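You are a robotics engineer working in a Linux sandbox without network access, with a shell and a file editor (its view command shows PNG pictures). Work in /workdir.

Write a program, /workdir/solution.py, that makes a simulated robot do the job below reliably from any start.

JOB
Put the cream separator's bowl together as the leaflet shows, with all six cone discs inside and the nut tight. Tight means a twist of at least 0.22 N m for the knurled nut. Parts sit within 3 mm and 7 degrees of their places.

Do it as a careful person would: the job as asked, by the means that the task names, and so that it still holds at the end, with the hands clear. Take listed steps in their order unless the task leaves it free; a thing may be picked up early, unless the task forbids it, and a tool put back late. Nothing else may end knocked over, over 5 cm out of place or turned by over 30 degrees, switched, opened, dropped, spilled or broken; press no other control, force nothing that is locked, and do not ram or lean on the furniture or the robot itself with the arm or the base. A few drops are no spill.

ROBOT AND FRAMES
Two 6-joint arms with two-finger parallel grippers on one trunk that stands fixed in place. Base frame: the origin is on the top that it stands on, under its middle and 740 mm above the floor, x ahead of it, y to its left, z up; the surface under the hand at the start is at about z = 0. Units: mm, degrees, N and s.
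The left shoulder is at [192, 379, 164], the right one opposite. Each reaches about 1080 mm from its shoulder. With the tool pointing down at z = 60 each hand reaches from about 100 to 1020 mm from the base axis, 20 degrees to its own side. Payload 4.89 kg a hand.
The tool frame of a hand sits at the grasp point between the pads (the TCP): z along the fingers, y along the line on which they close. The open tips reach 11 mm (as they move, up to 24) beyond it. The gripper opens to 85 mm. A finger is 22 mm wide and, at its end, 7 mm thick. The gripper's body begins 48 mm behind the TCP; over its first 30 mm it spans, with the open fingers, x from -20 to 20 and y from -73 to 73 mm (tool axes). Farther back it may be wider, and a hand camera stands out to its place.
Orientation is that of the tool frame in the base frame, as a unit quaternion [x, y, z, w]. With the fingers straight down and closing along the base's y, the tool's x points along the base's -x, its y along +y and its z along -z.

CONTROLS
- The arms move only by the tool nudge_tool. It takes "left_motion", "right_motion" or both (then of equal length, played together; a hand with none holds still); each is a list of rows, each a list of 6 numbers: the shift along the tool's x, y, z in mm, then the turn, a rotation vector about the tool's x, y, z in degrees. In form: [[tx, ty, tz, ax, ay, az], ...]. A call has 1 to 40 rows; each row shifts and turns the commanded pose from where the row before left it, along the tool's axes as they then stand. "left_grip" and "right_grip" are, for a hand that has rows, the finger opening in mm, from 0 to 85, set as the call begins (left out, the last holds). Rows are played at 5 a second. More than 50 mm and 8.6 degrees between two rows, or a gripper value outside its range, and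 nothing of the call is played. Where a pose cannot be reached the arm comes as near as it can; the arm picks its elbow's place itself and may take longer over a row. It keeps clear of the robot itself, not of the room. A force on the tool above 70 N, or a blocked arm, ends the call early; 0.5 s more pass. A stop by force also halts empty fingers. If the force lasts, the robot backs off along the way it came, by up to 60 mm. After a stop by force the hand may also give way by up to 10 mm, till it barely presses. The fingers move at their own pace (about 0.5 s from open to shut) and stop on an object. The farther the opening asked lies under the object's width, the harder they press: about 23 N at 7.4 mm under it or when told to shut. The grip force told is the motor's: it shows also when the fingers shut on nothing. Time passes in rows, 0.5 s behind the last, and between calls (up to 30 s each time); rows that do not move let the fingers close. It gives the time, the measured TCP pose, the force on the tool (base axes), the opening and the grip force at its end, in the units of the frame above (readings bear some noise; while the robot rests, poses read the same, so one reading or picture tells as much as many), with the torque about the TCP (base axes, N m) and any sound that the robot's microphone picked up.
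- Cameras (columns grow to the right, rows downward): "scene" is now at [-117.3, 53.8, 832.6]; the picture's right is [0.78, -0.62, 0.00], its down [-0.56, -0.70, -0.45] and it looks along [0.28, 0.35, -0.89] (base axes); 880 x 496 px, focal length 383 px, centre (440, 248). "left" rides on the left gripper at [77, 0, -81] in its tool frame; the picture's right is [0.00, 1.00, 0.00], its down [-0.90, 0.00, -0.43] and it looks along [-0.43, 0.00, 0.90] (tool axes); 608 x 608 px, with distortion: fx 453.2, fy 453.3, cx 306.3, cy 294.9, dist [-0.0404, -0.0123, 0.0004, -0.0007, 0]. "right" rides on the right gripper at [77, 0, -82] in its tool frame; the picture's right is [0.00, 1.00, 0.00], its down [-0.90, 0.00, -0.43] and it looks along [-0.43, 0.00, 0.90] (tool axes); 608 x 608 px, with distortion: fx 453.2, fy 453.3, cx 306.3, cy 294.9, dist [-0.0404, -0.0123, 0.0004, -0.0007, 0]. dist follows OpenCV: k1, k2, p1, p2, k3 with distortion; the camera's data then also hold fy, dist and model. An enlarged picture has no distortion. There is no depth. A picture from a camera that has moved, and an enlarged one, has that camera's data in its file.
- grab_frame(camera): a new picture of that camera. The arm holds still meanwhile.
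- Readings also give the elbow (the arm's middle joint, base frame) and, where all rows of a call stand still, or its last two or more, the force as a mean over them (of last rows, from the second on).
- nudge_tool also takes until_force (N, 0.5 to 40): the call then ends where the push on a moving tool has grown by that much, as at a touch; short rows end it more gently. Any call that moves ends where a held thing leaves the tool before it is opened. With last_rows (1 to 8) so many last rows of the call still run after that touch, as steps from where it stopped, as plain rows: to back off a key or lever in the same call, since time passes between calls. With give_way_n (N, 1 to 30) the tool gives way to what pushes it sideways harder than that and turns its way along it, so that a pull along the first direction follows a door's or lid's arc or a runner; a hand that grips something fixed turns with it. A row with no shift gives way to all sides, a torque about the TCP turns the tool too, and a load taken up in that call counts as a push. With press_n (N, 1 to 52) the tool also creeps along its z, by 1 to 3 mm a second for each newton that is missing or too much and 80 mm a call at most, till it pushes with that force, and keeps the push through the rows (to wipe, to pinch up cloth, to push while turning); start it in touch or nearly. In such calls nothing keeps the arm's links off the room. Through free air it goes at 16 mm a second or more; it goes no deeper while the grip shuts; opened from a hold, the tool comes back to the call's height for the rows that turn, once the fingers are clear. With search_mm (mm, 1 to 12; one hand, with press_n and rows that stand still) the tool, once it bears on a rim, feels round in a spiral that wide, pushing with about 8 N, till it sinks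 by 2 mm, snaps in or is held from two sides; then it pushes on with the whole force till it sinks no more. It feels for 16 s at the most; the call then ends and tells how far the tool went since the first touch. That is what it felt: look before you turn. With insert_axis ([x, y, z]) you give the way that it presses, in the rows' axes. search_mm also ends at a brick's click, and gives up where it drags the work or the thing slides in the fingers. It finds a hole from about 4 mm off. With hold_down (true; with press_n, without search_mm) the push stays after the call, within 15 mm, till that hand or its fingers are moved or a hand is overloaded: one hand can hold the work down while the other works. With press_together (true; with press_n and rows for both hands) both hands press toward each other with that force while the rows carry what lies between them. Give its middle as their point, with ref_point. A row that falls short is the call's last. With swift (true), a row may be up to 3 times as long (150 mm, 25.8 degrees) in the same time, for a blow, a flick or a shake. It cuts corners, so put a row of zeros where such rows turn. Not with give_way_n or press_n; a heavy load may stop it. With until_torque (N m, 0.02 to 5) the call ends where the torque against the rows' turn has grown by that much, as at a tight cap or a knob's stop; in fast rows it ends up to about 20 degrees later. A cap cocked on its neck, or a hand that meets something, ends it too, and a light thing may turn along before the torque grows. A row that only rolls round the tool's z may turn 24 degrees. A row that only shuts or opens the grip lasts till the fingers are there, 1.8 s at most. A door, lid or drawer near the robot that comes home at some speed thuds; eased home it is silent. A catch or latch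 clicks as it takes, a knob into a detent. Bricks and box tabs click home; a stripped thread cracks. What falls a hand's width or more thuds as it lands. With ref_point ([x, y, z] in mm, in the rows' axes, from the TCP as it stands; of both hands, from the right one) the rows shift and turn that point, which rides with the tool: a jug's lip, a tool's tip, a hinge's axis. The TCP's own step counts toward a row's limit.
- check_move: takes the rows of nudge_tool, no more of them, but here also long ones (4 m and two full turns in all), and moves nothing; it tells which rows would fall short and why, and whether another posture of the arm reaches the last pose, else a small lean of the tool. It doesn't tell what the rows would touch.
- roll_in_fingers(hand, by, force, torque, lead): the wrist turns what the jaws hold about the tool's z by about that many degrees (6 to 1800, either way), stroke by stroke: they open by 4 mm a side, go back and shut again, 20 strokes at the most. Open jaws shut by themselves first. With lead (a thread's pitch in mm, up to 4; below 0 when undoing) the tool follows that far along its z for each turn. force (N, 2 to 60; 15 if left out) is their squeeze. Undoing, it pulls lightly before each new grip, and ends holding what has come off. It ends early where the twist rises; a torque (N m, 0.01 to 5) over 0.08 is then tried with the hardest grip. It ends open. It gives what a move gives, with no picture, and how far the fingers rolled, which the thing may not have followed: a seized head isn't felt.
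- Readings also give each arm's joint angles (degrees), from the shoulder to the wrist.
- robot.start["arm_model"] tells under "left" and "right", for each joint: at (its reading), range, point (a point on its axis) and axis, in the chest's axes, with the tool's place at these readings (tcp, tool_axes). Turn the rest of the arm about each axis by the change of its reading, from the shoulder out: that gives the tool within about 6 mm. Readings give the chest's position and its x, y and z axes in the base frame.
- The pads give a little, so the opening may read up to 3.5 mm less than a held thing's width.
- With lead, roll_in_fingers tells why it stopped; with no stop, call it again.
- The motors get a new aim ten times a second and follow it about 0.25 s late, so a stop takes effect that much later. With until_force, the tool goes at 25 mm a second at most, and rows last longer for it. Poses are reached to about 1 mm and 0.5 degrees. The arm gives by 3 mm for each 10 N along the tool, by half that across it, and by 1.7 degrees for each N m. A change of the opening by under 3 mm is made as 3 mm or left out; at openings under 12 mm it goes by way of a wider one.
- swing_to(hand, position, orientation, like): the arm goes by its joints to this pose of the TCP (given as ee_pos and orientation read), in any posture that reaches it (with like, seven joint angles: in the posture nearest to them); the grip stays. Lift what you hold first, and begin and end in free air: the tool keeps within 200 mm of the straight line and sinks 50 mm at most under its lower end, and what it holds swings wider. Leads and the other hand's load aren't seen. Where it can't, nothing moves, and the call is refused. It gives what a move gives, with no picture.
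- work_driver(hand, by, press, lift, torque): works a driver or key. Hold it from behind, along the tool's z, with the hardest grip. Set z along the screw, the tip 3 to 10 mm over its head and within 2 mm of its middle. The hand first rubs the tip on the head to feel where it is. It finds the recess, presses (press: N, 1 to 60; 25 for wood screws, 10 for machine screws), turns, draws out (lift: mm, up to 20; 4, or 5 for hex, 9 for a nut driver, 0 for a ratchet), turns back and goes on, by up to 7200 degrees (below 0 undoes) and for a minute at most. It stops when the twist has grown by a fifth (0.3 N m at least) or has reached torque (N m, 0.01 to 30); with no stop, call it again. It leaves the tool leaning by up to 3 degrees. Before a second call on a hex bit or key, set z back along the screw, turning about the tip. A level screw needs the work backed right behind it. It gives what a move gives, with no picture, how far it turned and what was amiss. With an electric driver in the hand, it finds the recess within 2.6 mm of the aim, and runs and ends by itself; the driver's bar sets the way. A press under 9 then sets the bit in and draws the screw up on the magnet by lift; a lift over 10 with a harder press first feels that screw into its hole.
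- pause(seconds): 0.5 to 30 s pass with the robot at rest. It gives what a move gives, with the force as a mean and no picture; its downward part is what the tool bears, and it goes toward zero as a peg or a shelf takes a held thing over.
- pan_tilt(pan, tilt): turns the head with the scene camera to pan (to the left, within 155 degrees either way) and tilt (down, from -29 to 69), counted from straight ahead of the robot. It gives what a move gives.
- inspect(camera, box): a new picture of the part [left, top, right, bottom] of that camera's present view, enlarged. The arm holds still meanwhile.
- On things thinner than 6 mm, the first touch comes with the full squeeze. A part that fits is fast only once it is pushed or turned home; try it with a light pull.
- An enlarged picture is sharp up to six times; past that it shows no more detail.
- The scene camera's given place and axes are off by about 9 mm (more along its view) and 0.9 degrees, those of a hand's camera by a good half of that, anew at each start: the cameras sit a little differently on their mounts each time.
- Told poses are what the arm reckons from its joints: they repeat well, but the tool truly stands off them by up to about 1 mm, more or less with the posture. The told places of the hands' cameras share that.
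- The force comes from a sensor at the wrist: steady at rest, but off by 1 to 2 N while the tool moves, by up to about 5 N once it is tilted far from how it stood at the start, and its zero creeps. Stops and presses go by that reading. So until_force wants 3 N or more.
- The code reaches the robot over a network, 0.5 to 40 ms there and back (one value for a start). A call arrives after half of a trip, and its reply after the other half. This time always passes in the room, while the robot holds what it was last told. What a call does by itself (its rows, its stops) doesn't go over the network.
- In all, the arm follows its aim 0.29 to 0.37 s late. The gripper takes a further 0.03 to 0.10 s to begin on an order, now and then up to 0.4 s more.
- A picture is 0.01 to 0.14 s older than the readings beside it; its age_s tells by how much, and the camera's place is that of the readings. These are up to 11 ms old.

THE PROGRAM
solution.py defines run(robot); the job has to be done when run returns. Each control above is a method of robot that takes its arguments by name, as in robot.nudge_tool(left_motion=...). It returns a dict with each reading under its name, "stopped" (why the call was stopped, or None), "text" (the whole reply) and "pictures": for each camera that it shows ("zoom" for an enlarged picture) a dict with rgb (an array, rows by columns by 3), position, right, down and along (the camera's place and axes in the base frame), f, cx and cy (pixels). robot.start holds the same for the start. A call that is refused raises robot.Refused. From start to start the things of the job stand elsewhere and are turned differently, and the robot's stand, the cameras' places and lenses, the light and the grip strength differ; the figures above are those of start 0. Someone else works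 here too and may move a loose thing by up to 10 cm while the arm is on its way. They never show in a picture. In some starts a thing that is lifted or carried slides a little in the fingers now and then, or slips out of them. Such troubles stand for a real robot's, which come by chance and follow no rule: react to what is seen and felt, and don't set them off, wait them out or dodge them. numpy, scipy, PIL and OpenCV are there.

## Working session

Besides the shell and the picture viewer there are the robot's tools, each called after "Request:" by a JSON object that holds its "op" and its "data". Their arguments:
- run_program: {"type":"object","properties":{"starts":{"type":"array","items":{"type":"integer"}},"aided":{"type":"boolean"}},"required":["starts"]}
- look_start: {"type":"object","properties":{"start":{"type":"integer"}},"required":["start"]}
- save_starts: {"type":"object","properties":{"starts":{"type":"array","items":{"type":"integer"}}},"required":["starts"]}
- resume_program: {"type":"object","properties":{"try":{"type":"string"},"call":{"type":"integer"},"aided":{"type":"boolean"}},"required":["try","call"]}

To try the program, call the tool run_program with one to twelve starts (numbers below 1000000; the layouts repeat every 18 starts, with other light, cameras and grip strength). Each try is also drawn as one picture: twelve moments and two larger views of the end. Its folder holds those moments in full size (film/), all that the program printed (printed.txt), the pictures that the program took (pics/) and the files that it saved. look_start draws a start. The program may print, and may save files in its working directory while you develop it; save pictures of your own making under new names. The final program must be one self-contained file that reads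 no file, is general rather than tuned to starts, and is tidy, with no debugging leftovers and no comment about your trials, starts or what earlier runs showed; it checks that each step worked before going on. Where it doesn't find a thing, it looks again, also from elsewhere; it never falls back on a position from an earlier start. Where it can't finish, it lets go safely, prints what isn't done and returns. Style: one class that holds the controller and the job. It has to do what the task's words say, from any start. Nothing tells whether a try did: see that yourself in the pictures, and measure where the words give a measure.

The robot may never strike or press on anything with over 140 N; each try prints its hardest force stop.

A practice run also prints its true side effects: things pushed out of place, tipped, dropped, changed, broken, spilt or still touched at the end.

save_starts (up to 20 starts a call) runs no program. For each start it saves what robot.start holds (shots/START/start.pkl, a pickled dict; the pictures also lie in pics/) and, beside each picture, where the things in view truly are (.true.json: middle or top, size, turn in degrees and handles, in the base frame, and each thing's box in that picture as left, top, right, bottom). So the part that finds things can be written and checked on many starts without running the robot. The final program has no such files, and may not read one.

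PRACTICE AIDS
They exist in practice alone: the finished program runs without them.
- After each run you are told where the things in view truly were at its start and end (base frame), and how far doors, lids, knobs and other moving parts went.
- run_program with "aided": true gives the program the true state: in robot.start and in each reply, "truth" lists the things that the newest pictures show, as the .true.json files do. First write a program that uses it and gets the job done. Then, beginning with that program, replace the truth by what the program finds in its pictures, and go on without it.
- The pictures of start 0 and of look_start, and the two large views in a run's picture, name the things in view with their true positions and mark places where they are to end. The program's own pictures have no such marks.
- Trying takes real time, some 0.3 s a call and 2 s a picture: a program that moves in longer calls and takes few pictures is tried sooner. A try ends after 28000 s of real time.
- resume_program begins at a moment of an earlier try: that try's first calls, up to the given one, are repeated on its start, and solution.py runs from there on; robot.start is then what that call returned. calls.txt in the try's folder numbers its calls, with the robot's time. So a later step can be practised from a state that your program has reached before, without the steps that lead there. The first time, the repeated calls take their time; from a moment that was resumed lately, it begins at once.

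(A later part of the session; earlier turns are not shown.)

```bash
cd /workdir; cat src/p1_geo.py; cat src/p2_vision.py
```

```text
"""Puts a cream separator's bowl together with two arms: ring, carrier, six discs, top disc, hood and nut.

The parts are found by fitting their edges to the pictures. Each one is measured again in the fingers, set on the
spindle under a force guard and checked in its seat. Moves are planned round the room with a model of both arms.
Units are mm, degrees and N; poses are 4x4 matrices in the base frame.
"""
from contextlib import suppress
from itertools import chain
from types import SimpleNamespace as Record

import cv2
import numpy as np
from scipy.optimize import least_squares
from scipy.sparse.csgraph import dijkstra
from scipy.spatial.distance import cdist
from scipy.spatial.transform import Rotation

# ------------------------------------------------------------------------------------------------------ geometry

UP = np.array([0.0, 0.0, 1.0])


def frame(position=(0, 0, 0), turn=(0, 0, 0)):
    """A pose from a position and a rotation vector."""
    pose = np.eye(4)
    pose[:3, :3] = Rotation.from_rotvec(turn, degrees=True).as_matrix()
    pose[:3, 3] = position
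    return pose


def upright(position, yaw=0.0):
    return frame(position, (0, 0, yaw))


def raised(pose, height):
    return frame(height * UP) @ pose


def apply(pose, points):
    return points @ pose[:3, :3].T + pose[:3, 3]


def inverse(pose):
    return np.linalg.inv(pose)


def turn_of(pose):
    return Rotation.from_matrix(pose[:3, :3]).as_rotvec(degrees=True)


def yaw_of(pose):
    return np.degrees(np.arctan2(pose[1, 0], pose[0, 0]))


def lean_of(pose):
    return np.degrees(np.arccos(np.clip(pose[2, 2], -1, 1)))


def apart(first, second):
    """The level distance between two poses."""
    return np.linalg.norm(first[:2, 3] - second[:2, 3])


def heading(degrees):
    """Level unit vectors for these azimuths."""
    angle = np.radians(degrees)
    return np.stack([np.cos(angle), np.sin(angle), 0 * angle], axis=-1)


def unit(vectors):
    return vectors / (np.linalg.norm(vectors, axis=-1, keepdims=True) + 1e-12)


def wrap(angle, period=360.0):
    return (angle + period / 2) % period - period / 2


def grid(*axes):
    """Every combination of the values along the axes, one to a row."""
    return np.stack(np.meshgrid(*axes, indexing='ij'), axis=-1).reshape(-1, len(axes)).astype(float)


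# ----------------------------------------------------------------------------------------------------- the parts

CELL = 0.25   # grain of the parts' cross sections


def turned_part(name, colour, section, rims, face, limbs=(), hexagons=(), tilts=(0, -15, -25), rests=(0,),
                reversible=False, **grip):
    """A part with its cross section (radius, height), of whose corners the rims show as circles and the limbs as
    outlines up to the next corner. Hexagons are (apothem, height); face is a circle that shows the colour."""
    solid = np.zeros((int(110 / CELL), int(45 / CELL)), np.uint8)
    cv2.fillPoly(solid, [np.round(np.array(section) / CELL).astype(np.int32)], 1)
    radius, height = np.max(section, axis=0)
    bulk = [(np.nonzero(solid[int(low / CELL):])[1].max() * CELL, low + height / 4) for low in height * np.arange(4) / 4]
    return Record(name=name, colour=colour, face=face, hexagons=hexagons, radius=radius, height=height, bulk=bulk,
                  section=np.array(section),
                  rims=[section[i] for i in rims], limbs=[(section[i], section[i + 1]) for i in limbs],
                  solid=cv2.erode(solid, np.ones((3, 3), np.uint8)), tilts=tilts, rests=rests, reversible=reversible, **grip)


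# Handling: the part's point `hold` is taken by the pads' point `pad` (across the finger, back from its tip), where it
# is `width` thick, with the tool at one of the `tilts`. `rests` are the heights at which it may wait on the bench.
BASE = turned_part(
    'base', 'steel', [(0, 0), (43, 0), (43, 13.8), (33.5, 14), (33.5, 19), (31.3, 24), (5.8, 24), (5.8, 101.5),
                      (5, 103), (0, 103)], rims=[2, 3, 5, 8], limbs=[6], face=(20, 24),
    hold=(0, 0, 60), pad=(0, 12), width=12)
RING = turned_part(
    'sealing ring', 'red', [(34.1, 0), (42, 0), (42, 4.4), (41.4, 5), (34.1, 5)], rims=[0, 2, 4], face=(38, 5),
    hold=(0, 38, 2.0), pad=(-7.8, 3.2), width=8, tilts=(45,), rests=(14, 0), reversible=True)
CARRIER = turned_part(
    'disc carrier', 'brass', [(6.5, 0), (29, 0), (29, 1.4), (14.8, 17), (9.4, 17), (9.4, 45), (7.8, 49), (6.5, 49)],
    rims=[2, 3, 7], limbs=[2], hexagons=[(7.8, 49), (9.5, 17)], face=(22, 9.2),
    hold=(0, 0, 34.5), pad=(0, 12), width=19)
DISC = turned_part(
    'cone disc', 'steel', [(28, 0), (31, 0), (31, 2), (16, 19.1), (9.9, 19.1), (9.9, 16), (15, 16)],
    rims=[2, 3], limbs=[2], hexagons=[(9.9, 19.1)], face=(23.5, 10.6),
    hold=(0, 0, 1), pad=(0, 4), width=62, rests=(27, 12, 0))
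TOP_DISC = turned_part(
    'top disc', 'blue', [(28, 0), (31, 0), (31, 2), (16, 19.2), (15, 19.2), (15, 32.5), (14.5, 33), (11.7, 33),
                         (11.7, 16)], rims=[2, 5, 7], limbs=[2, 4], face=(23.5, 10.6),
    hold=(0, 0, 27), pad=(0, 6), width=30)
HOOD = turned_part(
    'hood', 'steel', [(35, 0), (42, 0), (42, 3.1), (37.8, 3.1), (37.8, 36), (20.4, 56), (20.4, 71), (19.5, 72),
                      (6.7, 72), (6.7, 67), (18, 56), (35, 35)], rims=[2, 4, 5, 6, 8], limbs=[3, 4, 5], face=(13, 72),
    hold=(0, 0, 64.5), pad=(0, 7.5), width=41)
NUT = turned_part(
    'nut', 'brass', [(6.3, 0), (17, 0.5), (17.3, 13.5), (16.4, 15), (6.3, 15)], rims=[1, 3, 4], face=(11, 15),
    hold=(0, 0, 9), pad=(0, 6), width=34, reversible=True)
PARTS = (BASE, RING, CARRIER, DISC, TOP_DISC, HOOD, NUT)

# The leaflet's steps: each part with the height of its foot in the finished bowl.
STEPS = [(RING, 14.0), (CARRIER, 24.0), *((DISC, 26.0 + 3.8 * index) for index in range(6)), (TOP_DISC, 49.0),
         (HOOD, 19.0), (NUT, 91.0)]
LEAFLET = Record(half_width=210.0, half_depth=97.0, height=265.0, lean=np.radians(30))


def tip_reach(opening):
    """How far the fingertips stand out beyond the TCP at this opening."""
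    return np.sqrt(57.0 ** 2 - (opening / 2 - 5) ** 2) - 32


def bowl_after(count):
    """The base with the parts of the first steps on it, as one part."""
    bowl = Record(**vars(BASE))
    for part, foot in STEPS[:count]:
        bowl.rims = bowl.rims + [(r, z + foot) for r, z in part.rims]
        bowl.limbs = bowl.limbs + [((r0, z0 + foot), (r1, z1 + foot)) for (r0, z0), (r1, z1) in part.limbs]
        bowl.bulk = bowl.bulk + [(r, top + foot) for r, top in part.bulk]
        bowl.solid = bowl.solid | np.roll(part.solid, round(foot / CELL), axis=0)
        bowl.hold = (0, 0, np.clip(foot + part.height + 14, bowl.hold[2], 100))
        if part is RING or part is HOOD:
            bowl.colour, bowl.face = part.colour, (part.face[0], part.face[1] + foot)
    return bowl


BOWLS = [bowl_after(count) for count in range(len(STEPS) + 1)]


def guide_of(bowl, part):
    """The bowl with only the edges of what guides a part on: the carrier's hexagon for a disc, else the spindle."""
    if part is DISC:
        return Record(**{**vars(bowl), 'rims': [(6.5, 73)], 'limbs': [], 'hexagons': [(7.8, 73), (9.5, 69)]})
    return Record(**{**vars(bowl), 'rims': BASE.rims[-1:], 'limbs': BASE.limbs})


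def has_fallen(pose):
    return lean_of(pose) > 20


def middle_of(part, pose):
    return apply(pose, part.height / 2 * UP)


def heights_of(part, pose):
    """The heights of a part's lowest and highest points."""
    radii, along = part.section.T
    centres, spread = pose[2, 3] + along * pose[2, 2], radii * np.hypot(*pose[2, :2])
    return (centres - spread).min(), (centres + spread).max()


def cylinders_round(part, pose):
    """Standing cylinders (x, y, radius, top) that enclose a part."""
    if has_fallen(pose):
        return [(*middle_of(part, pose)[:2], np.hypot(part.radius, part.height / 2), heights_of(part, pose)[1])]
    return [(*pose[:2, 3], radius, pose[2, 3] + top) for radius, top in part.bulk]


def stand_under(part, pose):
    """Standing cylinders that enclose the board, and for a disc the peg, on which a part waits."""
    x, y, height = pose[:3, 3]
    if part.rests[0] == 0 or abs(height - part.rests[0]) > 3 or has_fallen(pose):
        return []
    return [(x, y, 62, 13), (x, y, 14, 47)] if part is DISC else [(x, y, 62, 13)]


def spheres_round(part, pose):
    """Spheres (x, y, z, radius) round the foot of a part."""
    centres = apply(pose, (part.radius - 6) * heading(np.arange(0, 360, 45)) + 8 * UP)
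    return np.c_[centres, np.full(8, 12.0)]


def gap_to_leaflet(points, pose):
    """The gap to the leaflet: a board that leans back, along its pose's y, over its foot plate."""
    across, depth, height = np.moveaxis(apply(inverse(pose), points), -1, 0)
    face = height * np.sin(LEAFLET.lean) - (depth + LEAFLET.half_depth) * np.cos(LEAFLET.lean)
    return np.max([abs(across) - LEAFLET.half_width, face, depth - LEAFLET.half_depth, height - LEAFLET.height], axis=0)


# -------------------------------------------------------------------------------------------------------- vision

def make_view(picture, pose=None, tool=None, opening=None):
    """A picture with its camera's pose and, for a hand's camera, with that hand's pose and opening."""
    if pose is None:
        pose = np.eye(4)
        pose[:3] = np.c_[picture['right'], picture['down'], picture['along'], picture['position']]
    image = picture['rgb'].astype(np.float32)
    gain = 90 / max(np.median(image), 40)
    image *= gain
    return Record(image=image, smooth=cv2.GaussianBlur(image, (0, 0), 0.8), size=np.array(image.shape[1::-1]),
                  pose=pose, f=picture['f'], centre=np.array([picture['cx'], picture['cy']]) - 0.5,
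                  glare=245 * gain, tool=tool, opening=opening, fields={})


def project(view, points):
    local = (points - view.pose[:3, 3]) @ view.pose[:3, :3]
    return local[..., :2] / np.maximum(local[..., 2:], 1e-3) * view.f + view.centre


def pixels_per_mm(view, point):
    return view.f / max((point - view.pose[:3, 3]) @ view.pose[:3, 2], 1.0)


def in_picture(view, points, border=4):
    pixels = project(view, points)
    return np.all((pixels > border) & (pixels < view.size - 1 - border), axis=-1)


def pick(view, layer, points):
    """The values of a picture-sized layer where the points show."""
    pixels = np.rint(project(view, points).clip(0, view.size - 1)).astype(int)
    return layer[pixels[..., 1], pixels[..., 0]]


def behind_spheres(eye, points, centres, radii):
    """Which points the spheres hide from the eye."""
    rays, depths, hidden = unit(points - eye), np.linalg.norm(points - eye, axis=1), np.zeros(len(points), bool)
    for centre, radius in zip(centres - eye, radii):
        along = rays @ centre
        hidden |= (centre @ centre - along ** 2 < radius ** 2) & (along > 0) & (along < depths)
    return hidden


def in_sight(view, points, solids):
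    """Which points the camera sees past the solids (pairs of part and pose) and past its own fingers."""
    eye = view.pose[:3, 3]
    seen = in_picture(view, points)
    rays = points[:, None] + unit(eye - points)[:, None] * np.arange(1.0, 130, 0.8)[:, None]
    for part, pose in solids:
        local = apply(inverse(pose), rays)
        column = (np.hypot(local[..., 0], local[..., 1]) / CELL + 0.5).astype(int)
        row = np.floor(local[..., 2] / CELL + 0.5).astype(int)
        rows, columns = part.solid.shape
        seen &= ~((row > 0) & part.solid[row.clip(0, rows - 1), column.clip(0, columns - 1)]).any(axis=1)
    if view.tool is not None:
        depths = np.minimum(np.arange(60.0, 150, 2), np.linalg.norm(points - eye, axis=1)[:, None])
        x, y, z = np.moveaxis(apply(inverse(view.tool), eye + unit(points - eye)[:, None] * depths[..., None]), -1, 0)
        out, back = abs(y) - view.opening / 2, tip_reach(view.opening) - z
        seen &= ~((abs(x) < 13) & (back > -2) & (out > -1) & (out < 10 + 0.6 * back)).any(axis=1)
    return seen


def outline(part, eye, spacing):
    """Points and tangents along a part's edges as seen from the eye, all in the part's own frame."""
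    points, tangents = [], []
    for radius, height in part.rims:
        angles = np.linspace(0, 360, int(12 + 22 * np.sqrt(radius) / spacing), endpoint=False)
        points.append(radius * heading(angles) + height * UP)
        tangents.append(heading(angles + 90))
    for apothem, height in part.hexagons:
        angles, along = grid(np.arange(0, 360, 60), np.linspace(-0.45, 0.45, 2 + int(8 / spacing))).T
        points.append(apothem * (heading(angles) + along[:, None] * heading(angles + 90)) + height * UP)
        tangents.append(heading(angles + 90))
    for (r0, z0), (r1, z1) in part.limbs:
        cosine = (r0 + (r1 - r0) / (z1 - z0) * (eye[2] - z0)) / (np.hypot(*eye[:2]) + 1e-9)
        if abs(cosine) < 0.9:
            for side in heading(np.degrees(np.arctan2(eye[1], eye[0]) + np.arccos(cosine) * np.array([-1, 1]))):
                low, high = r0 * side + z0 * UP, r1 * side + z1 * UP
                shares = np.linspace(0.15, 0.85, 2 + int((z1 - z0) / spacing / 3))[:, None]
                points.append(low + shares * (high - low))
                tangents.append(0 * shares + unit(high - low))
    return np.vstack(points), np.vstack(tangents)


def edges_in_sight(view, part, pose, others=(), spacing=1.5):
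    """The visible edge points of a part, in its own frame, with their normals in the picture."""
    points, tangents = outline(part, apply(inverse(pose), view.pose[:3, 3]), spacing)
    seen = in_sight(view, apply(pose, points), [(part, pose), *others])
    points, tangents = points[seen], tangents[seen]
    along = unit(project(view, apply(pose, points + 0.1 * tangents)) - project(view, apply(pose, points)))
    return points, along[:, ::-1] * [1, -1]


def edge_field(view, blur):
    """Per pixel, the direction of the colour edge as a doubled angle, of length near 1 where it is distinct."""
    blur = max(1, round(blur))
    if blur not in view.fields:
        image = cv2.GaussianBlur(view.image, (0, 0), max(0.6, blur / 3))
        gx, gy = cv2.Scharr(image, -1, 1, 0) / 32, cv2.Scharr(image, -1, 0, 1) / 32
        xx, yy, xy = (cv2.GaussianBlur(g.sum(axis=2), (0, 0), blur) for g in (gx * gx, gy * gy, gx * gy))
        view.fields[blur] = (xx - yy + 2j * xy) / (xx + yy + 6.0 / blur)
    return view.fields[blur]


def match(view, part, typical, poses, tolerance, others=()):
    """How well a part's edges, chosen for a typical pose, lie on edges of the picture at each of the poses."""
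    points, normals = edges_in_sight(view, part, typical, others, spacing=max(1.5, 2 * tolerance))
    field = edge_field(view, tolerance * pixels_per_mm(view, typical[:3, 3]))
    wanted = (normals[:, 0] - 1j * normals[:, 1]) ** 2 / max(len(points), 1)
    return np.concatenate([pick(view, field, points @ some[:, :3, :3].transpose(0, 2, 1) + some[:, None, :3, 3]) @ wanted
                           for some in np.array_split(poses, 1 + len(poses) // 1000)]).real


def nearest_edges(view, pixels, normals, reach):
    """For each pixel, the offset along its normal to the likeliest edge, and that edge's contrast."""
    offsets = np.arange(-np.ceil(reach) - 2, np.ceil(reach) + 2.1, 0.5)
    samples = (pixels[:, None] + normals[:, None] * offsets[:, None]).astype(np.float32)
    profile = cv2.remap(view.smooth, samples, None, cv2.INTER_LINEAR, borderMode=cv2.BORDER_REPLICATE)
    slope = np.linalg.norm(profile[:, 4:] - profile[:, :-4], axis=2) / 2
    before, here, after = slope[:, :-2], slope[:, 1:-1], slope[:, 2:]
    peaks = np.where((here >= before) & (here > after), here, 0)
    best = (np.sqrt(peaks.clip(0, 25)) * np.exp(-0.7 * (offsets[3:-3] / reach) ** 2)).argmax(axis=1)
    before, here, after, contrast = (values[np.arange(len(best)), best] for values in (before, here, after, peaks))
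    shift = 0.25 * (before - after) / np.minimum(before - 2 * here + after, -1e-6)
    return offsets[3:-3][best] + shift.clip(-0.5, 0.5), contrast


def refine(view, part, pose, free, others=(), reaches=(2.0, 1.2, 0.7, 0.45, 0.45)):
    """Fits the free ones of a part's three shifts and three turns to the edges; gives its pose and the share met."""
    ways = np.eye(6)[list(free)]
    nudges = [frame(0.01 * way[:3], 0.01 * way[3:]) for way in ways]
    for reach in reaches:
        if reach >= min(1.0, reaches[0]):
            points, normals = edges_in_sight(view, part, pose, others)
        if len(points) < 25:
            return pose, 0.0
        scale = pixels_per_mm(view, pose[:3, 3])
        pixels = project(view, apply(pose, points))
        offsets, contrast = nearest_edges(view, pixels, normals, max(1.5, reach * scale))
        slopes = np.stack([((project(view, apply(pose @ nudge, points)) - pixels) * normals).sum(axis=1) / 0.01
                           for nudge in nudges], axis=1)
        step = np.zeros(len(ways))
        for _ in range(4):
            weights = contrast / (contrast + 4) / (1 + ((offsets - slopes @ step) / max(0.6, 0.4 * reach * scale)) ** 2)
            step = np.linalg.solve(slopes.T * weights @ slopes + 0.02 * scale ** 2 * np.eye(len(ways)),
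                                   slopes.T * weights @ offsets)
        pose = pose @ frame(step @ ways[:, :3], step @ ways[:, 3:])
    met = (abs(offsets - slopes @ step) < max(0.7, 0.25 * scale)) & (contrast > 2.0)
    return pose, float(met.mean())


def fit(view, part, guess, spread, others=(), pivot=(0, 0, 0)):
    """The part's best pose within spread (three shifts, two turns about the pivot) of a guess, and its support."""
    free = list(np.flatnonzero(spread))
    draws = np.random.default_rng(0).uniform(-1, 1, (3000, 5)) * spread
    draws[0] = 0
    changes = np.tile(np.eye(4), (len(draws), 1, 1))
    changes[:, :3, :3] = Rotation.from_rotvec(np.c_[draws[:, 3:], np.zeros(len(draws))], degrees=True).as_matrix()
    changes[:, :3, 3] = draws[:, :3] + pivot - changes[:, :3, :3] @ np.array(pivot, float)
    poses = guess @ changes
    scores = match(view, part, guess, poses, 1.2, others)
    fits = [refine(view, part, pose, free, others) for pose in (guess, *poses[np.argsort(-scores)[:2]])]
    pose, support = max(fits, key=lambda result: result[1])
    if part.hexagons:
        spun = [pose @ upright((0, 0, 0), yaw) for yaw in range(-30, 30, 3)]
        pose = max(spun, key=lambda trial: match(view, part, trial, trial[None], 0.3, others)[0])
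        pose, support = refine(view, part, pose, free + [5], others, reaches=(0.8, 0.5, 0.4, 0.4))
    return pose, support


def could_be(view, part, colours):
    """Which of a picture's colours could be the part's. Metal may mirror or glare."""
    red, green, blue = np.moveaxis(colours, -1, 0)
    glaring = (green > view.glare) & (blue < view.glare)
    return {'blue': blue > 1.25 * red, 'red': red > 1.9 * green, 'steel': (0.75 * blue < red) & (red < 2.0 * blue),
            'brass': (1.7 * blue < red) & (red < 1.9 * green) | glaring}[part.colour]


def has_colour(view, part, pose):
    """Whether the picture shows the part's colour where its face would be."""
    points = apply(pose, part.face[0] * heading(np.arange(0, 360, 15)) + part.face[1] * UP)
    seen = points[in_sight(view, points, [(part, pose)])]
    return len(seen) > 0 and could_be(view, part, np.median(pick(view, view.smooth, seen), axis=0))


def likeness(view, part, pose, others=()):
    return match(view, part, pose, pose[None], 0.6, others)[0]


def points_under(view, pixels, heights):
    """The points at these heights that show at these pixels."""
    eye, rays = view.pose[:3, 3], np.c_[(pixels - view.centre) / view.f, np.ones(len(pixels))] @ view.pose[:3, :3].T
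    return eye + rays * ((heights - eye[2]) / np.minimum(rays[:, 2], -0.3))[:, None]


def poses_at(places, stance=np.eye(4)):
    poses = np.tile(stance, (len(places), 1, 1))
    poses[:, :3, 3] += places
    return poses


def peaks_of(values, reach, least):
    """The flat indices of a table's local maxima, highest first."""
    peaks = np.flatnonzero((values == cv2.dilate(values, np.ones((reach, reach)))) & (values > least))
    return peaks[np.argsort(-values.flat[peaks])]


def detect(view, parts):
    """The parts that may stand upright in a picture, best first, as records of part, pose and score."""
    found = []
    for part in parts:
        extent = np.vstack([part.radius * heading(np.arange(0, 360, 45)), part.height * UP])
        for height in part.rests:
            step = max(2.0, 3.0 * pixels_per_mm(view, points_under(view, view.centre[None], height)[0]))
            columns, rows = np.arange(0, view.size[0], step), np.arange(0, view.size[1], step)
            poses = poses_at(points_under(view, grid(columns, rows), height))
            typical = poses[len(columns) // 2 * len(rows) + len(rows) // 2]
            scores = match(view, part, typical, poses, 2.0).reshape(len(columns), len(rows))
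            for pose in poses[peaks_of(scores, 11, 0.35)[:10]]:
                if in_picture(view, apply(pose, extent)).all() and has_colour(view, part, pose):
                    pose = refine(view, part, pose, (0, 1), reaches=(3.0, 2.0, 1.0, 0.7))[0]
                    doubt = 0.0 if height == part.rests[0] else 0.06
                    found.append(Record(part=part, pose=pose, score=likeness(view, part, pose) - doubt))
    return sorted(found, key=lambda thing: -thing.score)


def colour_mask(view, part):
    return could_be(view, part, view.smooth) & ((part.colour != 'steel') | (view.smooth[..., 1] > 120))


def patches_of(view, part):
    """The places over the bench where a picture shows patches of about a part's colour and size, clearest first."""
    size = 0.75 * part.radius * pixels_per_mm(view, points_under(view, view.centre[None], 20)[0]) / 4
    mask = cv2.resize(colour_mask(view, part).astype(np.float32), None, fx=0.25, fy=0.25, interpolation=cv2.INTER_AREA)
    contrast = cv2.GaussianBlur(mask, (0, 0), size) - cv2.GaussianBlur(mask, (0, 0), 2 * size)
    rows, columns = np.unravel_index(peaks_of(contrast, 5, 0.025), contrast.shape)
    return points_under(view, 4 * np.c_[columns, rows] + 1.5, 20)


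def overlap(view, part, pose):
    """How well a part's silhouette agrees with the patch of its colour in a picture, from 0 to 1."""
    turned = heading(np.arange(0, 361, 15))[:, None] * part.section[:, :1] + part.section[:, 1:] * UP
    corners = np.rint(project(view, apply(pose, turned)).clip(-1e4, 1e4)).astype(np.int32)
    silhouette, mask = np.zeros(view.size[::-1], np.uint8), colour_mask(view, part)
    for before, after in zip(corners, corners[1:]):
        for index in range(len(before)):
            cv2.fillConvexPoly(silhouette, np.array([before[index - 1], before[index], after[index], after[index - 1]]), 1)
    around = cv2.dilate(silhouette, np.ones((1 + 2 * int(5 * pixels_per_mm(view, pose[:3, 3])),) * 2, np.uint8))
    return (silhouette & mask).sum() / max((silhouette | around & mask).sum(), 1)


def fit_any_way(view, part, place):
    """The part as it may lie near a place, any way up, on the bench or on something: a record like detect's."""
    offsets = grid(*[np.linspace(-0.4, 0.4, 9) * part.radius] * 2, (0, 12, 26, 42))
    pixels, trials = project(view, place) + offsets[:, :2] * pixels_per_mm(view, place), []
    for lean in range(0, 91 if part.reversible else 181, 10):
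        for azimuth in np.linspace(0, 360, 1 + int(30 * np.sin(np.radians(lean))), endpoint=False):
            stance = frame(turn=lean * heading(azimuth)) @ frame(-part.height / 2 * UP)
            poses = poses_at(points_under(view, pixels, offsets[:, 2] - heights_of(part, stance)[0]), stance)
            scores = match(view, part, poses[len(poses) // 2], poses, 2.0)
            trials.append((scores.max(), poses[scores.argmax()]))
    trials = [pose for _, pose in sorted(trials, key=lambda trial: -trial[0])[:16]]
    poses = [refine(view, part, pose, range(5), reaches=(3.0, 3.0, 2.0, 1.2, 0.7, 0.45))[0] for pose in trials]
    found = [Record(part=part, pose=pose, score=(likeness(view, part, pose) + overlap(view, part, pose)) / 2)
             for pose in poses]
    return max(found, key=lambda thing: thing.score)
```

```bash
cd /workdir; cat src/p2b_room.py; cat src/p3_arm.py
```

```text
def bench_masks(view, cells, centres, radii):
    """Which ground cells show bare bench top and which show something else; those behind the spheres are neither."""
    shown = in_picture(view, cells)
    shown[shown] = ~behind_spheres(view.pose[:3, 3], cells[shown], centres, radii)
    colours = pick(view, view.smooth, cells)
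    bench = np.median(colours[shown & (cells[:, 0] > 0) & (np.linalg.norm(cells, axis=1) < 330)], axis=0)
    ratio = np.log((colours + 5) / (bench + 5))
    bare = (abs(ratio.mean(axis=1)) < 0.45) & (np.ptp(ratio, axis=1) < 0.2)
    return shown & bare, shown & ~bare


def find_sides(views, centres, radii):
    """The bench's four sides, from wide pictures: each one's outward normal, its offset and whether it is a wall."""
    step = 8.0
    axis = np.arange(-900, 1400, step)
    cells = grid(axis, axis, [0])
    bare, other = np.any([bench_masks(view, cells, centres, radii) for view in views], axis=0).reshape(2, len(axis), -1)
    top = cv2.morphologyEx(bare.astype(np.uint8), cv2.MORPH_OPEN, np.ones((7, 7), np.uint8))
    labels = cv2.connectedComponents(top)[1].ravel()
    top = (labels == np.bincount(labels[(labels > 0) & (np.linalg.norm(cells, axis=1) < 400)]).argmax())
    rim = cells[top & (cv2.dilate((other & ~bare).astype(np.uint8), np.ones((3, 3), np.uint8)).ravel() > 0)]

    def straightness(azimuth):
        return sum((np.histogram(rim @ normal, np.arange(-2000, 2000, 12.0))[0] ** 2.0).sum()
                   for normal in heading(azimuth + np.array([0, 90])))

    sides = []
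    for normal in heading(max(np.arange(0, 90, 0.5), key=straightness) + np.arange(0, 360, 90)):
        offsets = np.arange(*np.percentile(cells[top] @ normal, [90, 100]), 4.0)
        counts = (abs(rim @ normal - offsets[:, None]) < 10).sum(axis=1)
        offset, robot = offsets[counts.argmax()] + step / 2, max(normal @ place for place in SHOULDER.values())
        sides.append(Record(normal=normal, offset=max(offset, robot + 70),
                            wall=counts.max() >= 30 and offset > robot + 165))
    return sides


def find_leaflet(views, centres, radii):
    """The pose of the standing leaflet, a bright sheet with bare bench along its foot, and how well it fits."""
    across, rise = grid(np.linspace(-0.93, 0.93, 9), [0.06, 0.25, 0.5, 0.75, 0.94]).T
    beside, low = grid([-1.08, 1.08], [0.03, 0.12, 0.22, 0.32]).T
    across, rise = np.r_[across, beside, np.linspace(-0.95, 0.95, 10)], np.r_[rise, low, np.full(10, -0.05)]
    heights = rise * LEAFLET.height
    marks = np.c_[across * LEAFLET.half_width, heights * np.tan(LEAFLET.lean) - LEAFLET.half_depth, heights]
    paper = (abs(across) < 1) & (rise > 0)
    layers = []
    for view in views:
        rays = np.c_[(grid(*map(np.arange, view.size)) - view.centre) / view.f, np.ones(view.size.prod())]
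        hidden = behind_spheres(np.zeros(3), 5000 * rays[::4], apply(inverse(view.pose), centres), radii).repeat(4)
        brightness = np.log(cv2.medianBlur(view.smooth.min(axis=2), 5) + 5)
        bench = np.median(pick(view, brightness, grid(np.arange(80, 400, 20), np.arange(-100, 250, 20), [0])))
        layers.append((2 * (brightness - bench - 0.6)).clip(-1, 1) * ~hidden.reshape(view.size).T)

    def scores(trials):
        facing = heading(trials[:, 2])[:, None]
        points = marks[:, :1] * facing + marks[:, 1:2] * np.cross(UP, facing) + marks[:, 2:] * UP
        points[..., :2] += trials[:, None, :2]
        values = np.mean([pick(view, layer, points) * in_picture(view, points) for view, layer in zip(views, layers)], 0)
        return (values[:, paper].mean(axis=1) - values[:, ~paper].mean(axis=1)) / 2

    trials = grid(np.arange(0, 900, 16), np.arange(-500, 700, 16), np.arange(-30, 31, 5))
    trials[:, 2] += np.degrees(np.arctan2(trials[:, 1], trials[:, 0]))
    trials = np.vstack([trials - [0, 0, turn] for turn in (90, 150)])
    best = trials[np.concatenate([scores(some) for some in np.array_split(trials, 20)]).argmax()]
    trials = best + grid(np.arange(-20, 21, 4), np.arange(-20, 21, 4), np.arange(-6, 7))
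    values = scores(trials)
    x, y, yaw = trials[values > values.max() - 0.01].mean(axis=0)
    return upright((x, y, 0), yaw), values.max()


# ------------------------------------------------------------------------------------------------------ the arms

HANDS = ('right', 'left')
SIDE = {'right': 1.0, 'left': -1.0}
OTHER = {'right': 'left', 'left': 'right'}
SHOULDER = {hand: np.array([60.0, -420.0 * SIDE[hand], 164.0]) for hand in HANDS}
UPPER_ARM, FOREARM, WRIST_OFFSET, WRIST_LINK, HAND_LENGTH = 425.0, 392.0, 134.0, 100.0, 242.0
JOINT_LOW = np.array([-166.0, -90.0, 14.0, -60.0, 30.0, -168.0])
JOINT_HIGH = np.array([166.0, 105.0, 158.0, 265.0, 150.0, 168.0])
JOINT_LEVER = np.array([9.0, 9.0, 7.0, 4.0, 4.0, 1.5])   # about how many mm the hand goes for a degree
CAMERA_MOUNT = frame((77, 0, -81.4), (0, -25.5, 0)) @ frame(turn=(0, 0, 90))

# What the robot keeps its arms off: standing cylinders (x, y, radius, top), and spheres up the head's mast.
MAST_FOOT = [(0, 0, 60, 45), (0, 0, 42, 125)]
MAST = np.vstack([np.linspace((0, 0, 110, 24), (-160, 0, 800, 22), 28), [(-140, 0, 830, 90)]])
COLUMN = {hand: [(*SHOULDER[hand][:2], radius, top) for radius, top in ((106, 60), (81, 200), (62, 235))]
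          for hand in HANDS}

# Where the groups begin in the list of an arm's spheres.
FOREARM_FROM, WRIST_FROM, HAND_FROM, FINGERS_FROM = 16, 24, 38, 42


def pointing_down(position, yaw, tilt=0.0):
    """A tool pose whose camera looks toward the azimuth yaw; tilt leans the camera over the fingertips."""
    return upright(position, yaw) @ frame(turn=(0, 180 + tilt, 0))


def solve_mount(tools, sightings):
    """A camera's pose on its hand, from where it saw one point of the bench top at each of the tool's poses.
    Also gives that point and the mean error."""
    def errors(unknown):
        mount = CAMERA_MOUNT @ frame(unknown[:3], unknown[3:6])
        misses = np.array([apply(inverse(tool @ mount), unknown[6:]) for tool in tools]) - sightings
        return misses - 0.6 * unit(sightings) * (misses * unit(sightings)).sum(axis=1, keepdims=True)

    prior = np.r_[np.full(3, 0.05), np.full(3, 0.5), 0, 0, 3.0]
    guess = np.r_[np.zeros(6), apply(tools[0] @ CAMERA_MOUNT, sightings[0])]
    unknown = least_squares(lambda unknown: np.r_[errors(unknown).ravel(), prior * unknown], guess).x
    return CAMERA_MOUNT @ frame(unknown[:3], unknown[3:6]), unknown[6:], np.linalg.norm(errors(unknown), axis=1).mean()


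def grip_on(part, yaw, tilt):
    """The tool's pose in the frame of a part that it holds."""
    across, back = part.pad
    return upright((0, 0, 0), yaw) @ pointing_down(part.hold, 0, tilt) @ frame((-across, 0, back - tip_reach(part.width)))


def tilt_of(tool):
    """How far a tool leans its camera over the fingertips."""
    return np.degrees(np.arcsin(tool[2, 0]))


def lowest_tip(tool, opening):
    """The height of the fingertips' lowest corner."""
    return apply(tool, grid([-11, 11], [0], [tip_reach(opening)]))[:, 2].min()


def linkage(hand, joints):
    """The joints' places and axes and the tool's poses, for rows of six joint angles."""
    swing, lift, bend, pitch, roll, spin = np.radians(np.atleast_2d(joints)).T[:, :, None]
    out = heading(np.degrees(SIDE[hand] * swing[:, 0]))
    inward = SIDE[hand] * np.cross(UP, out)
    elbow = SHOULDER[hand] + UPPER_ARM * (np.sin(lift) * out + np.cos(lift) * UP)
    wrist = elbow + FOREARM * (np.sin(lift + bend) * out + np.cos(lift + bend) * UP)
    droop = lift + bend - pitch
    link = np.cos(droop) * out - np.sin(droop) * UP
    z = np.cos(roll) * inward - np.sin(roll) * (np.sin(droop) * out + np.cos(droop) * UP)
    x = -np.cos(spin) * link - SIDE[hand] * np.sin(spin) * np.cross(z, link)
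    knuckle = wrist + WRIST_OFFSET * inward + WRIST_LINK * link
    tool = np.tile(np.eye(4), (len(out), 1, 1))
    tool[:, :3] = np.stack([x, np.cross(z, x), z, knuckle + HAND_LENGTH * z], axis=-1)
    return Record(inward=inward, elbow=elbow, wrist=wrist, link=link, knuckle=knuckle, tool=tool,
                  reach=((knuckle - SHOULDER[hand]) * out).sum(axis=1))


def joints_for(hand, tool):
    """The elbow-up joint angles that reach a tool pose, or NaNs."""
    x, y, z, position = tool[:3].T
    knuckle = position - HAND_LENGTH * z - SHOULDER[hand]
    with np.errstate(invalid='ignore'):
        swing = SIDE[hand] * np.arctan2(knuckle[1], knuckle[0]) - np.arcsin(WRIST_OFFSET / np.hypot(*knuckle[:2]))
        out = heading(np.degrees(SIDE[hand] * swing))
        inward = SIDE[hand] * np.cross(UP, out)
        link = unit(SIDE[hand] * np.cross(z, inward))
        wrist = knuckle - WRIST_LINK * link
        ahead, above = wrist @ out, wrist[2]
        bend = np.arccos((ahead ** 2 + above ** 2 - UPPER_ARM ** 2 - FOREARM ** 2) / (2 * UPPER_ARM * FOREARM))
        lift = np.arctan2(ahead, above) - np.arctan2(FOREARM * np.sin(bend), UPPER_ARM + FOREARM * np.cos(bend))
        pitch = lift + bend - np.arctan2(-link[2], link @ out)
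        spin = SIDE[hand] * np.arctan2(y @ link, -x @ link)
        return np.degrees([wrap(swing, 2 * np.pi), lift, bend, pitch, np.arccos(z @ inward), spin])


def spin_of(hand, tool):
    """How far the wrist is rolled from its middle at a tool pose, clockwise as seen from behind the tool."""
    return SIDE[hand] * joints_for(hand, tool)[5]


def within_limits(joints):
    return np.all((joints > JOINT_LOW) & (joints < JOINT_HIGH), axis=-1)


def postures_between(start, end, stride=14.0):
    """Joint angles along the straight way between two postures, about a stride of the hand apart."""
    return np.linspace(start, end, 2 + int(np.linalg.norm((end - start) * JOINT_LEVER) / stride))


def stations_of(hand):
    """Postures to travel by and to wait in: with the hand down over the bench, or drawn up over its column."""
    places = np.random.default_rng(0).uniform((-280, -420, 170), (700, 700, 400), (950, 3))
    down = [joints_for(hand, pointing_down(place, 0)) for place in places if np.hypot(*place[:2]) < 720]
    drawn_up = [(swing, lift, bend, lift + bend, 90, 0) for swing in range(-160, 161, 16)
                for lift, bend in ((-12, 30), (-30, 90))]
    stations = np.vstack([down, drawn_up]) * [1, 1, 1, 1, 1, 0]
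    return stations[within_limits(stations) & (stations[:, 1] > -35)]


def hand_spheres(opening, load=()):
    """Spheres (x, y, z, radius) in the tool frame: camera and side box, then palm, fingers and the load's."""
    half, tip = opening / 2, tip_reach(opening)
    fingers = [(x, side * y, z, radius) for side in (-1, 1) for x, y, z, radius in (
        (-6, half + 3, tip - 5, 7), (6, half + 3, tip - 5, 7), (0, half + 7, tip - 22, 14),
        (0, half + 10, tip - 44, 19), (0, 30 + half / 2, -66, 23))]
    return np.array([(80, 0, -92, 27), (52, 0, -104, 18), (-39, 0, -80, 23), (-39, 0, -105, 23), (0, 0, -76, 32),
                     *fingers, *load], float)


def arm_spheres(hand, joints, on_hand):
    """Centres (a row of them for each row of joint angles) and radii of spheres that enclose an arm with room."""
    arm = linkage(hand, joints)
    shoulder, inward, z = SHOULDER[hand], arm.inward, arm.tool[:, :3, 2]
    outer_wrist = arm.wrist + WRIST_OFFSET * inward
    links = [(shoulder + 110 * inward, shoulder + 160 * inward, 2, 68),
             (shoulder + 138 * inward, arm.elbow + 138 * inward, 10, 62),
             (arm.elbow + 160 * inward, arm.elbow + 10 * inward, 4, 70),
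             (0.9 * arm.elbow + 0.1 * arm.wrist + 7 * inward, arm.wrist + 7 * inward, 8, 54),
             (arm.wrist - 25 * inward, outer_wrist, 5, 52),
             (outer_wrist - 25 * arm.link, arm.knuckle, 4, 52),
             (arm.knuckle - 25 * z, arm.knuckle + 135 * z, 5, 48)]
    centres = [np.linspace(start, end, count, axis=1) for start, end, count, _ in links]
    centres.append(on_hand[:, :3] @ arm.tool[:, :3, :3].transpose(0, 2, 1) + arm.tool[:, None, :3, 3])
    radii = [np.full(count, radius) for _, _, count, radius in links] + [on_hand[:, 3]]
    return np.concatenate(centres, axis=1), np.concatenate(radii)


def gap_to_spheres(centres, others, radii):
    flat = centres.reshape(-1, 3)
    gaps = [(cdist(some, others) - radii).min(axis=1) for some in np.array_split(flat, 1 + len(flat) // 500)]
    return np.concatenate(gaps).reshape(centres.shape[:-1])


def gap_to_cylinders(centres, cylinders):
    cylinders = np.array(cylinders, float).reshape(-1, 4)
    flat = centres.reshape(-1, 3)
    beside, above = cdist(flat[:, :2], cylinders[:, :2]) - cylinders[:, 2], flat[:, 2:] - cylinders[:, 3]
    gaps = np.hypot(beside.clip(0), above.clip(0)) + np.maximum(beside, above).clip(None, 0)
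    return gaps.min(axis=1, initial=1e3).reshape(centres.shape[:-1])


def gap_to_itself(centres, radii):
    """For each sphere of the wrist and hand, the gap to the links that it can fold against."""
    gaps = np.full(centres.shape[:2], 1e3)
    for first, links in ((WRIST_FROM + 9, slice(0, FOREARM_FROM - 4)), (HAND_FROM, slice(0, WRIST_FROM))):
        between = np.linalg.norm(centres[:, first:, None] - centres[:, None, links], axis=3) - radii[links] - 24
        gaps[:, first:] = between.min(axis=2)
    return gaps


def gap_to_wall(centres, side):
    """The gap to a wall, to the shelf that it may carry and, for wrist and hand, to that shelf's brackets."""
    out, height = side.offset - centres @ side.normal, centres[..., 2]
    brackets = 0.57 * out - 0.82 * (height - 540)
    brackets[:, :WRIST_FROM] = 1e3
    return np.minimum(out - 45, np.maximum(out - 260, np.minimum(705 - height, brackets)))


def rows_between(start, end, twist):
    """Rows for nudge_tool that take the tool along the straight line between two poses."""
    change = inverse(start) @ end
    turn = turn_of(change)
    count = int(np.ceil(max(np.linalg.norm(change[:3, 3]) / 47, np.linalg.norm(turn) / twist, 1e-3)))
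    return [[*(frame(turn=-turn * index / count)[:3, :3] @ change[:3, 3] / count).tolist(), *(turn / count).tolist()]
            for index in range(count)]
```

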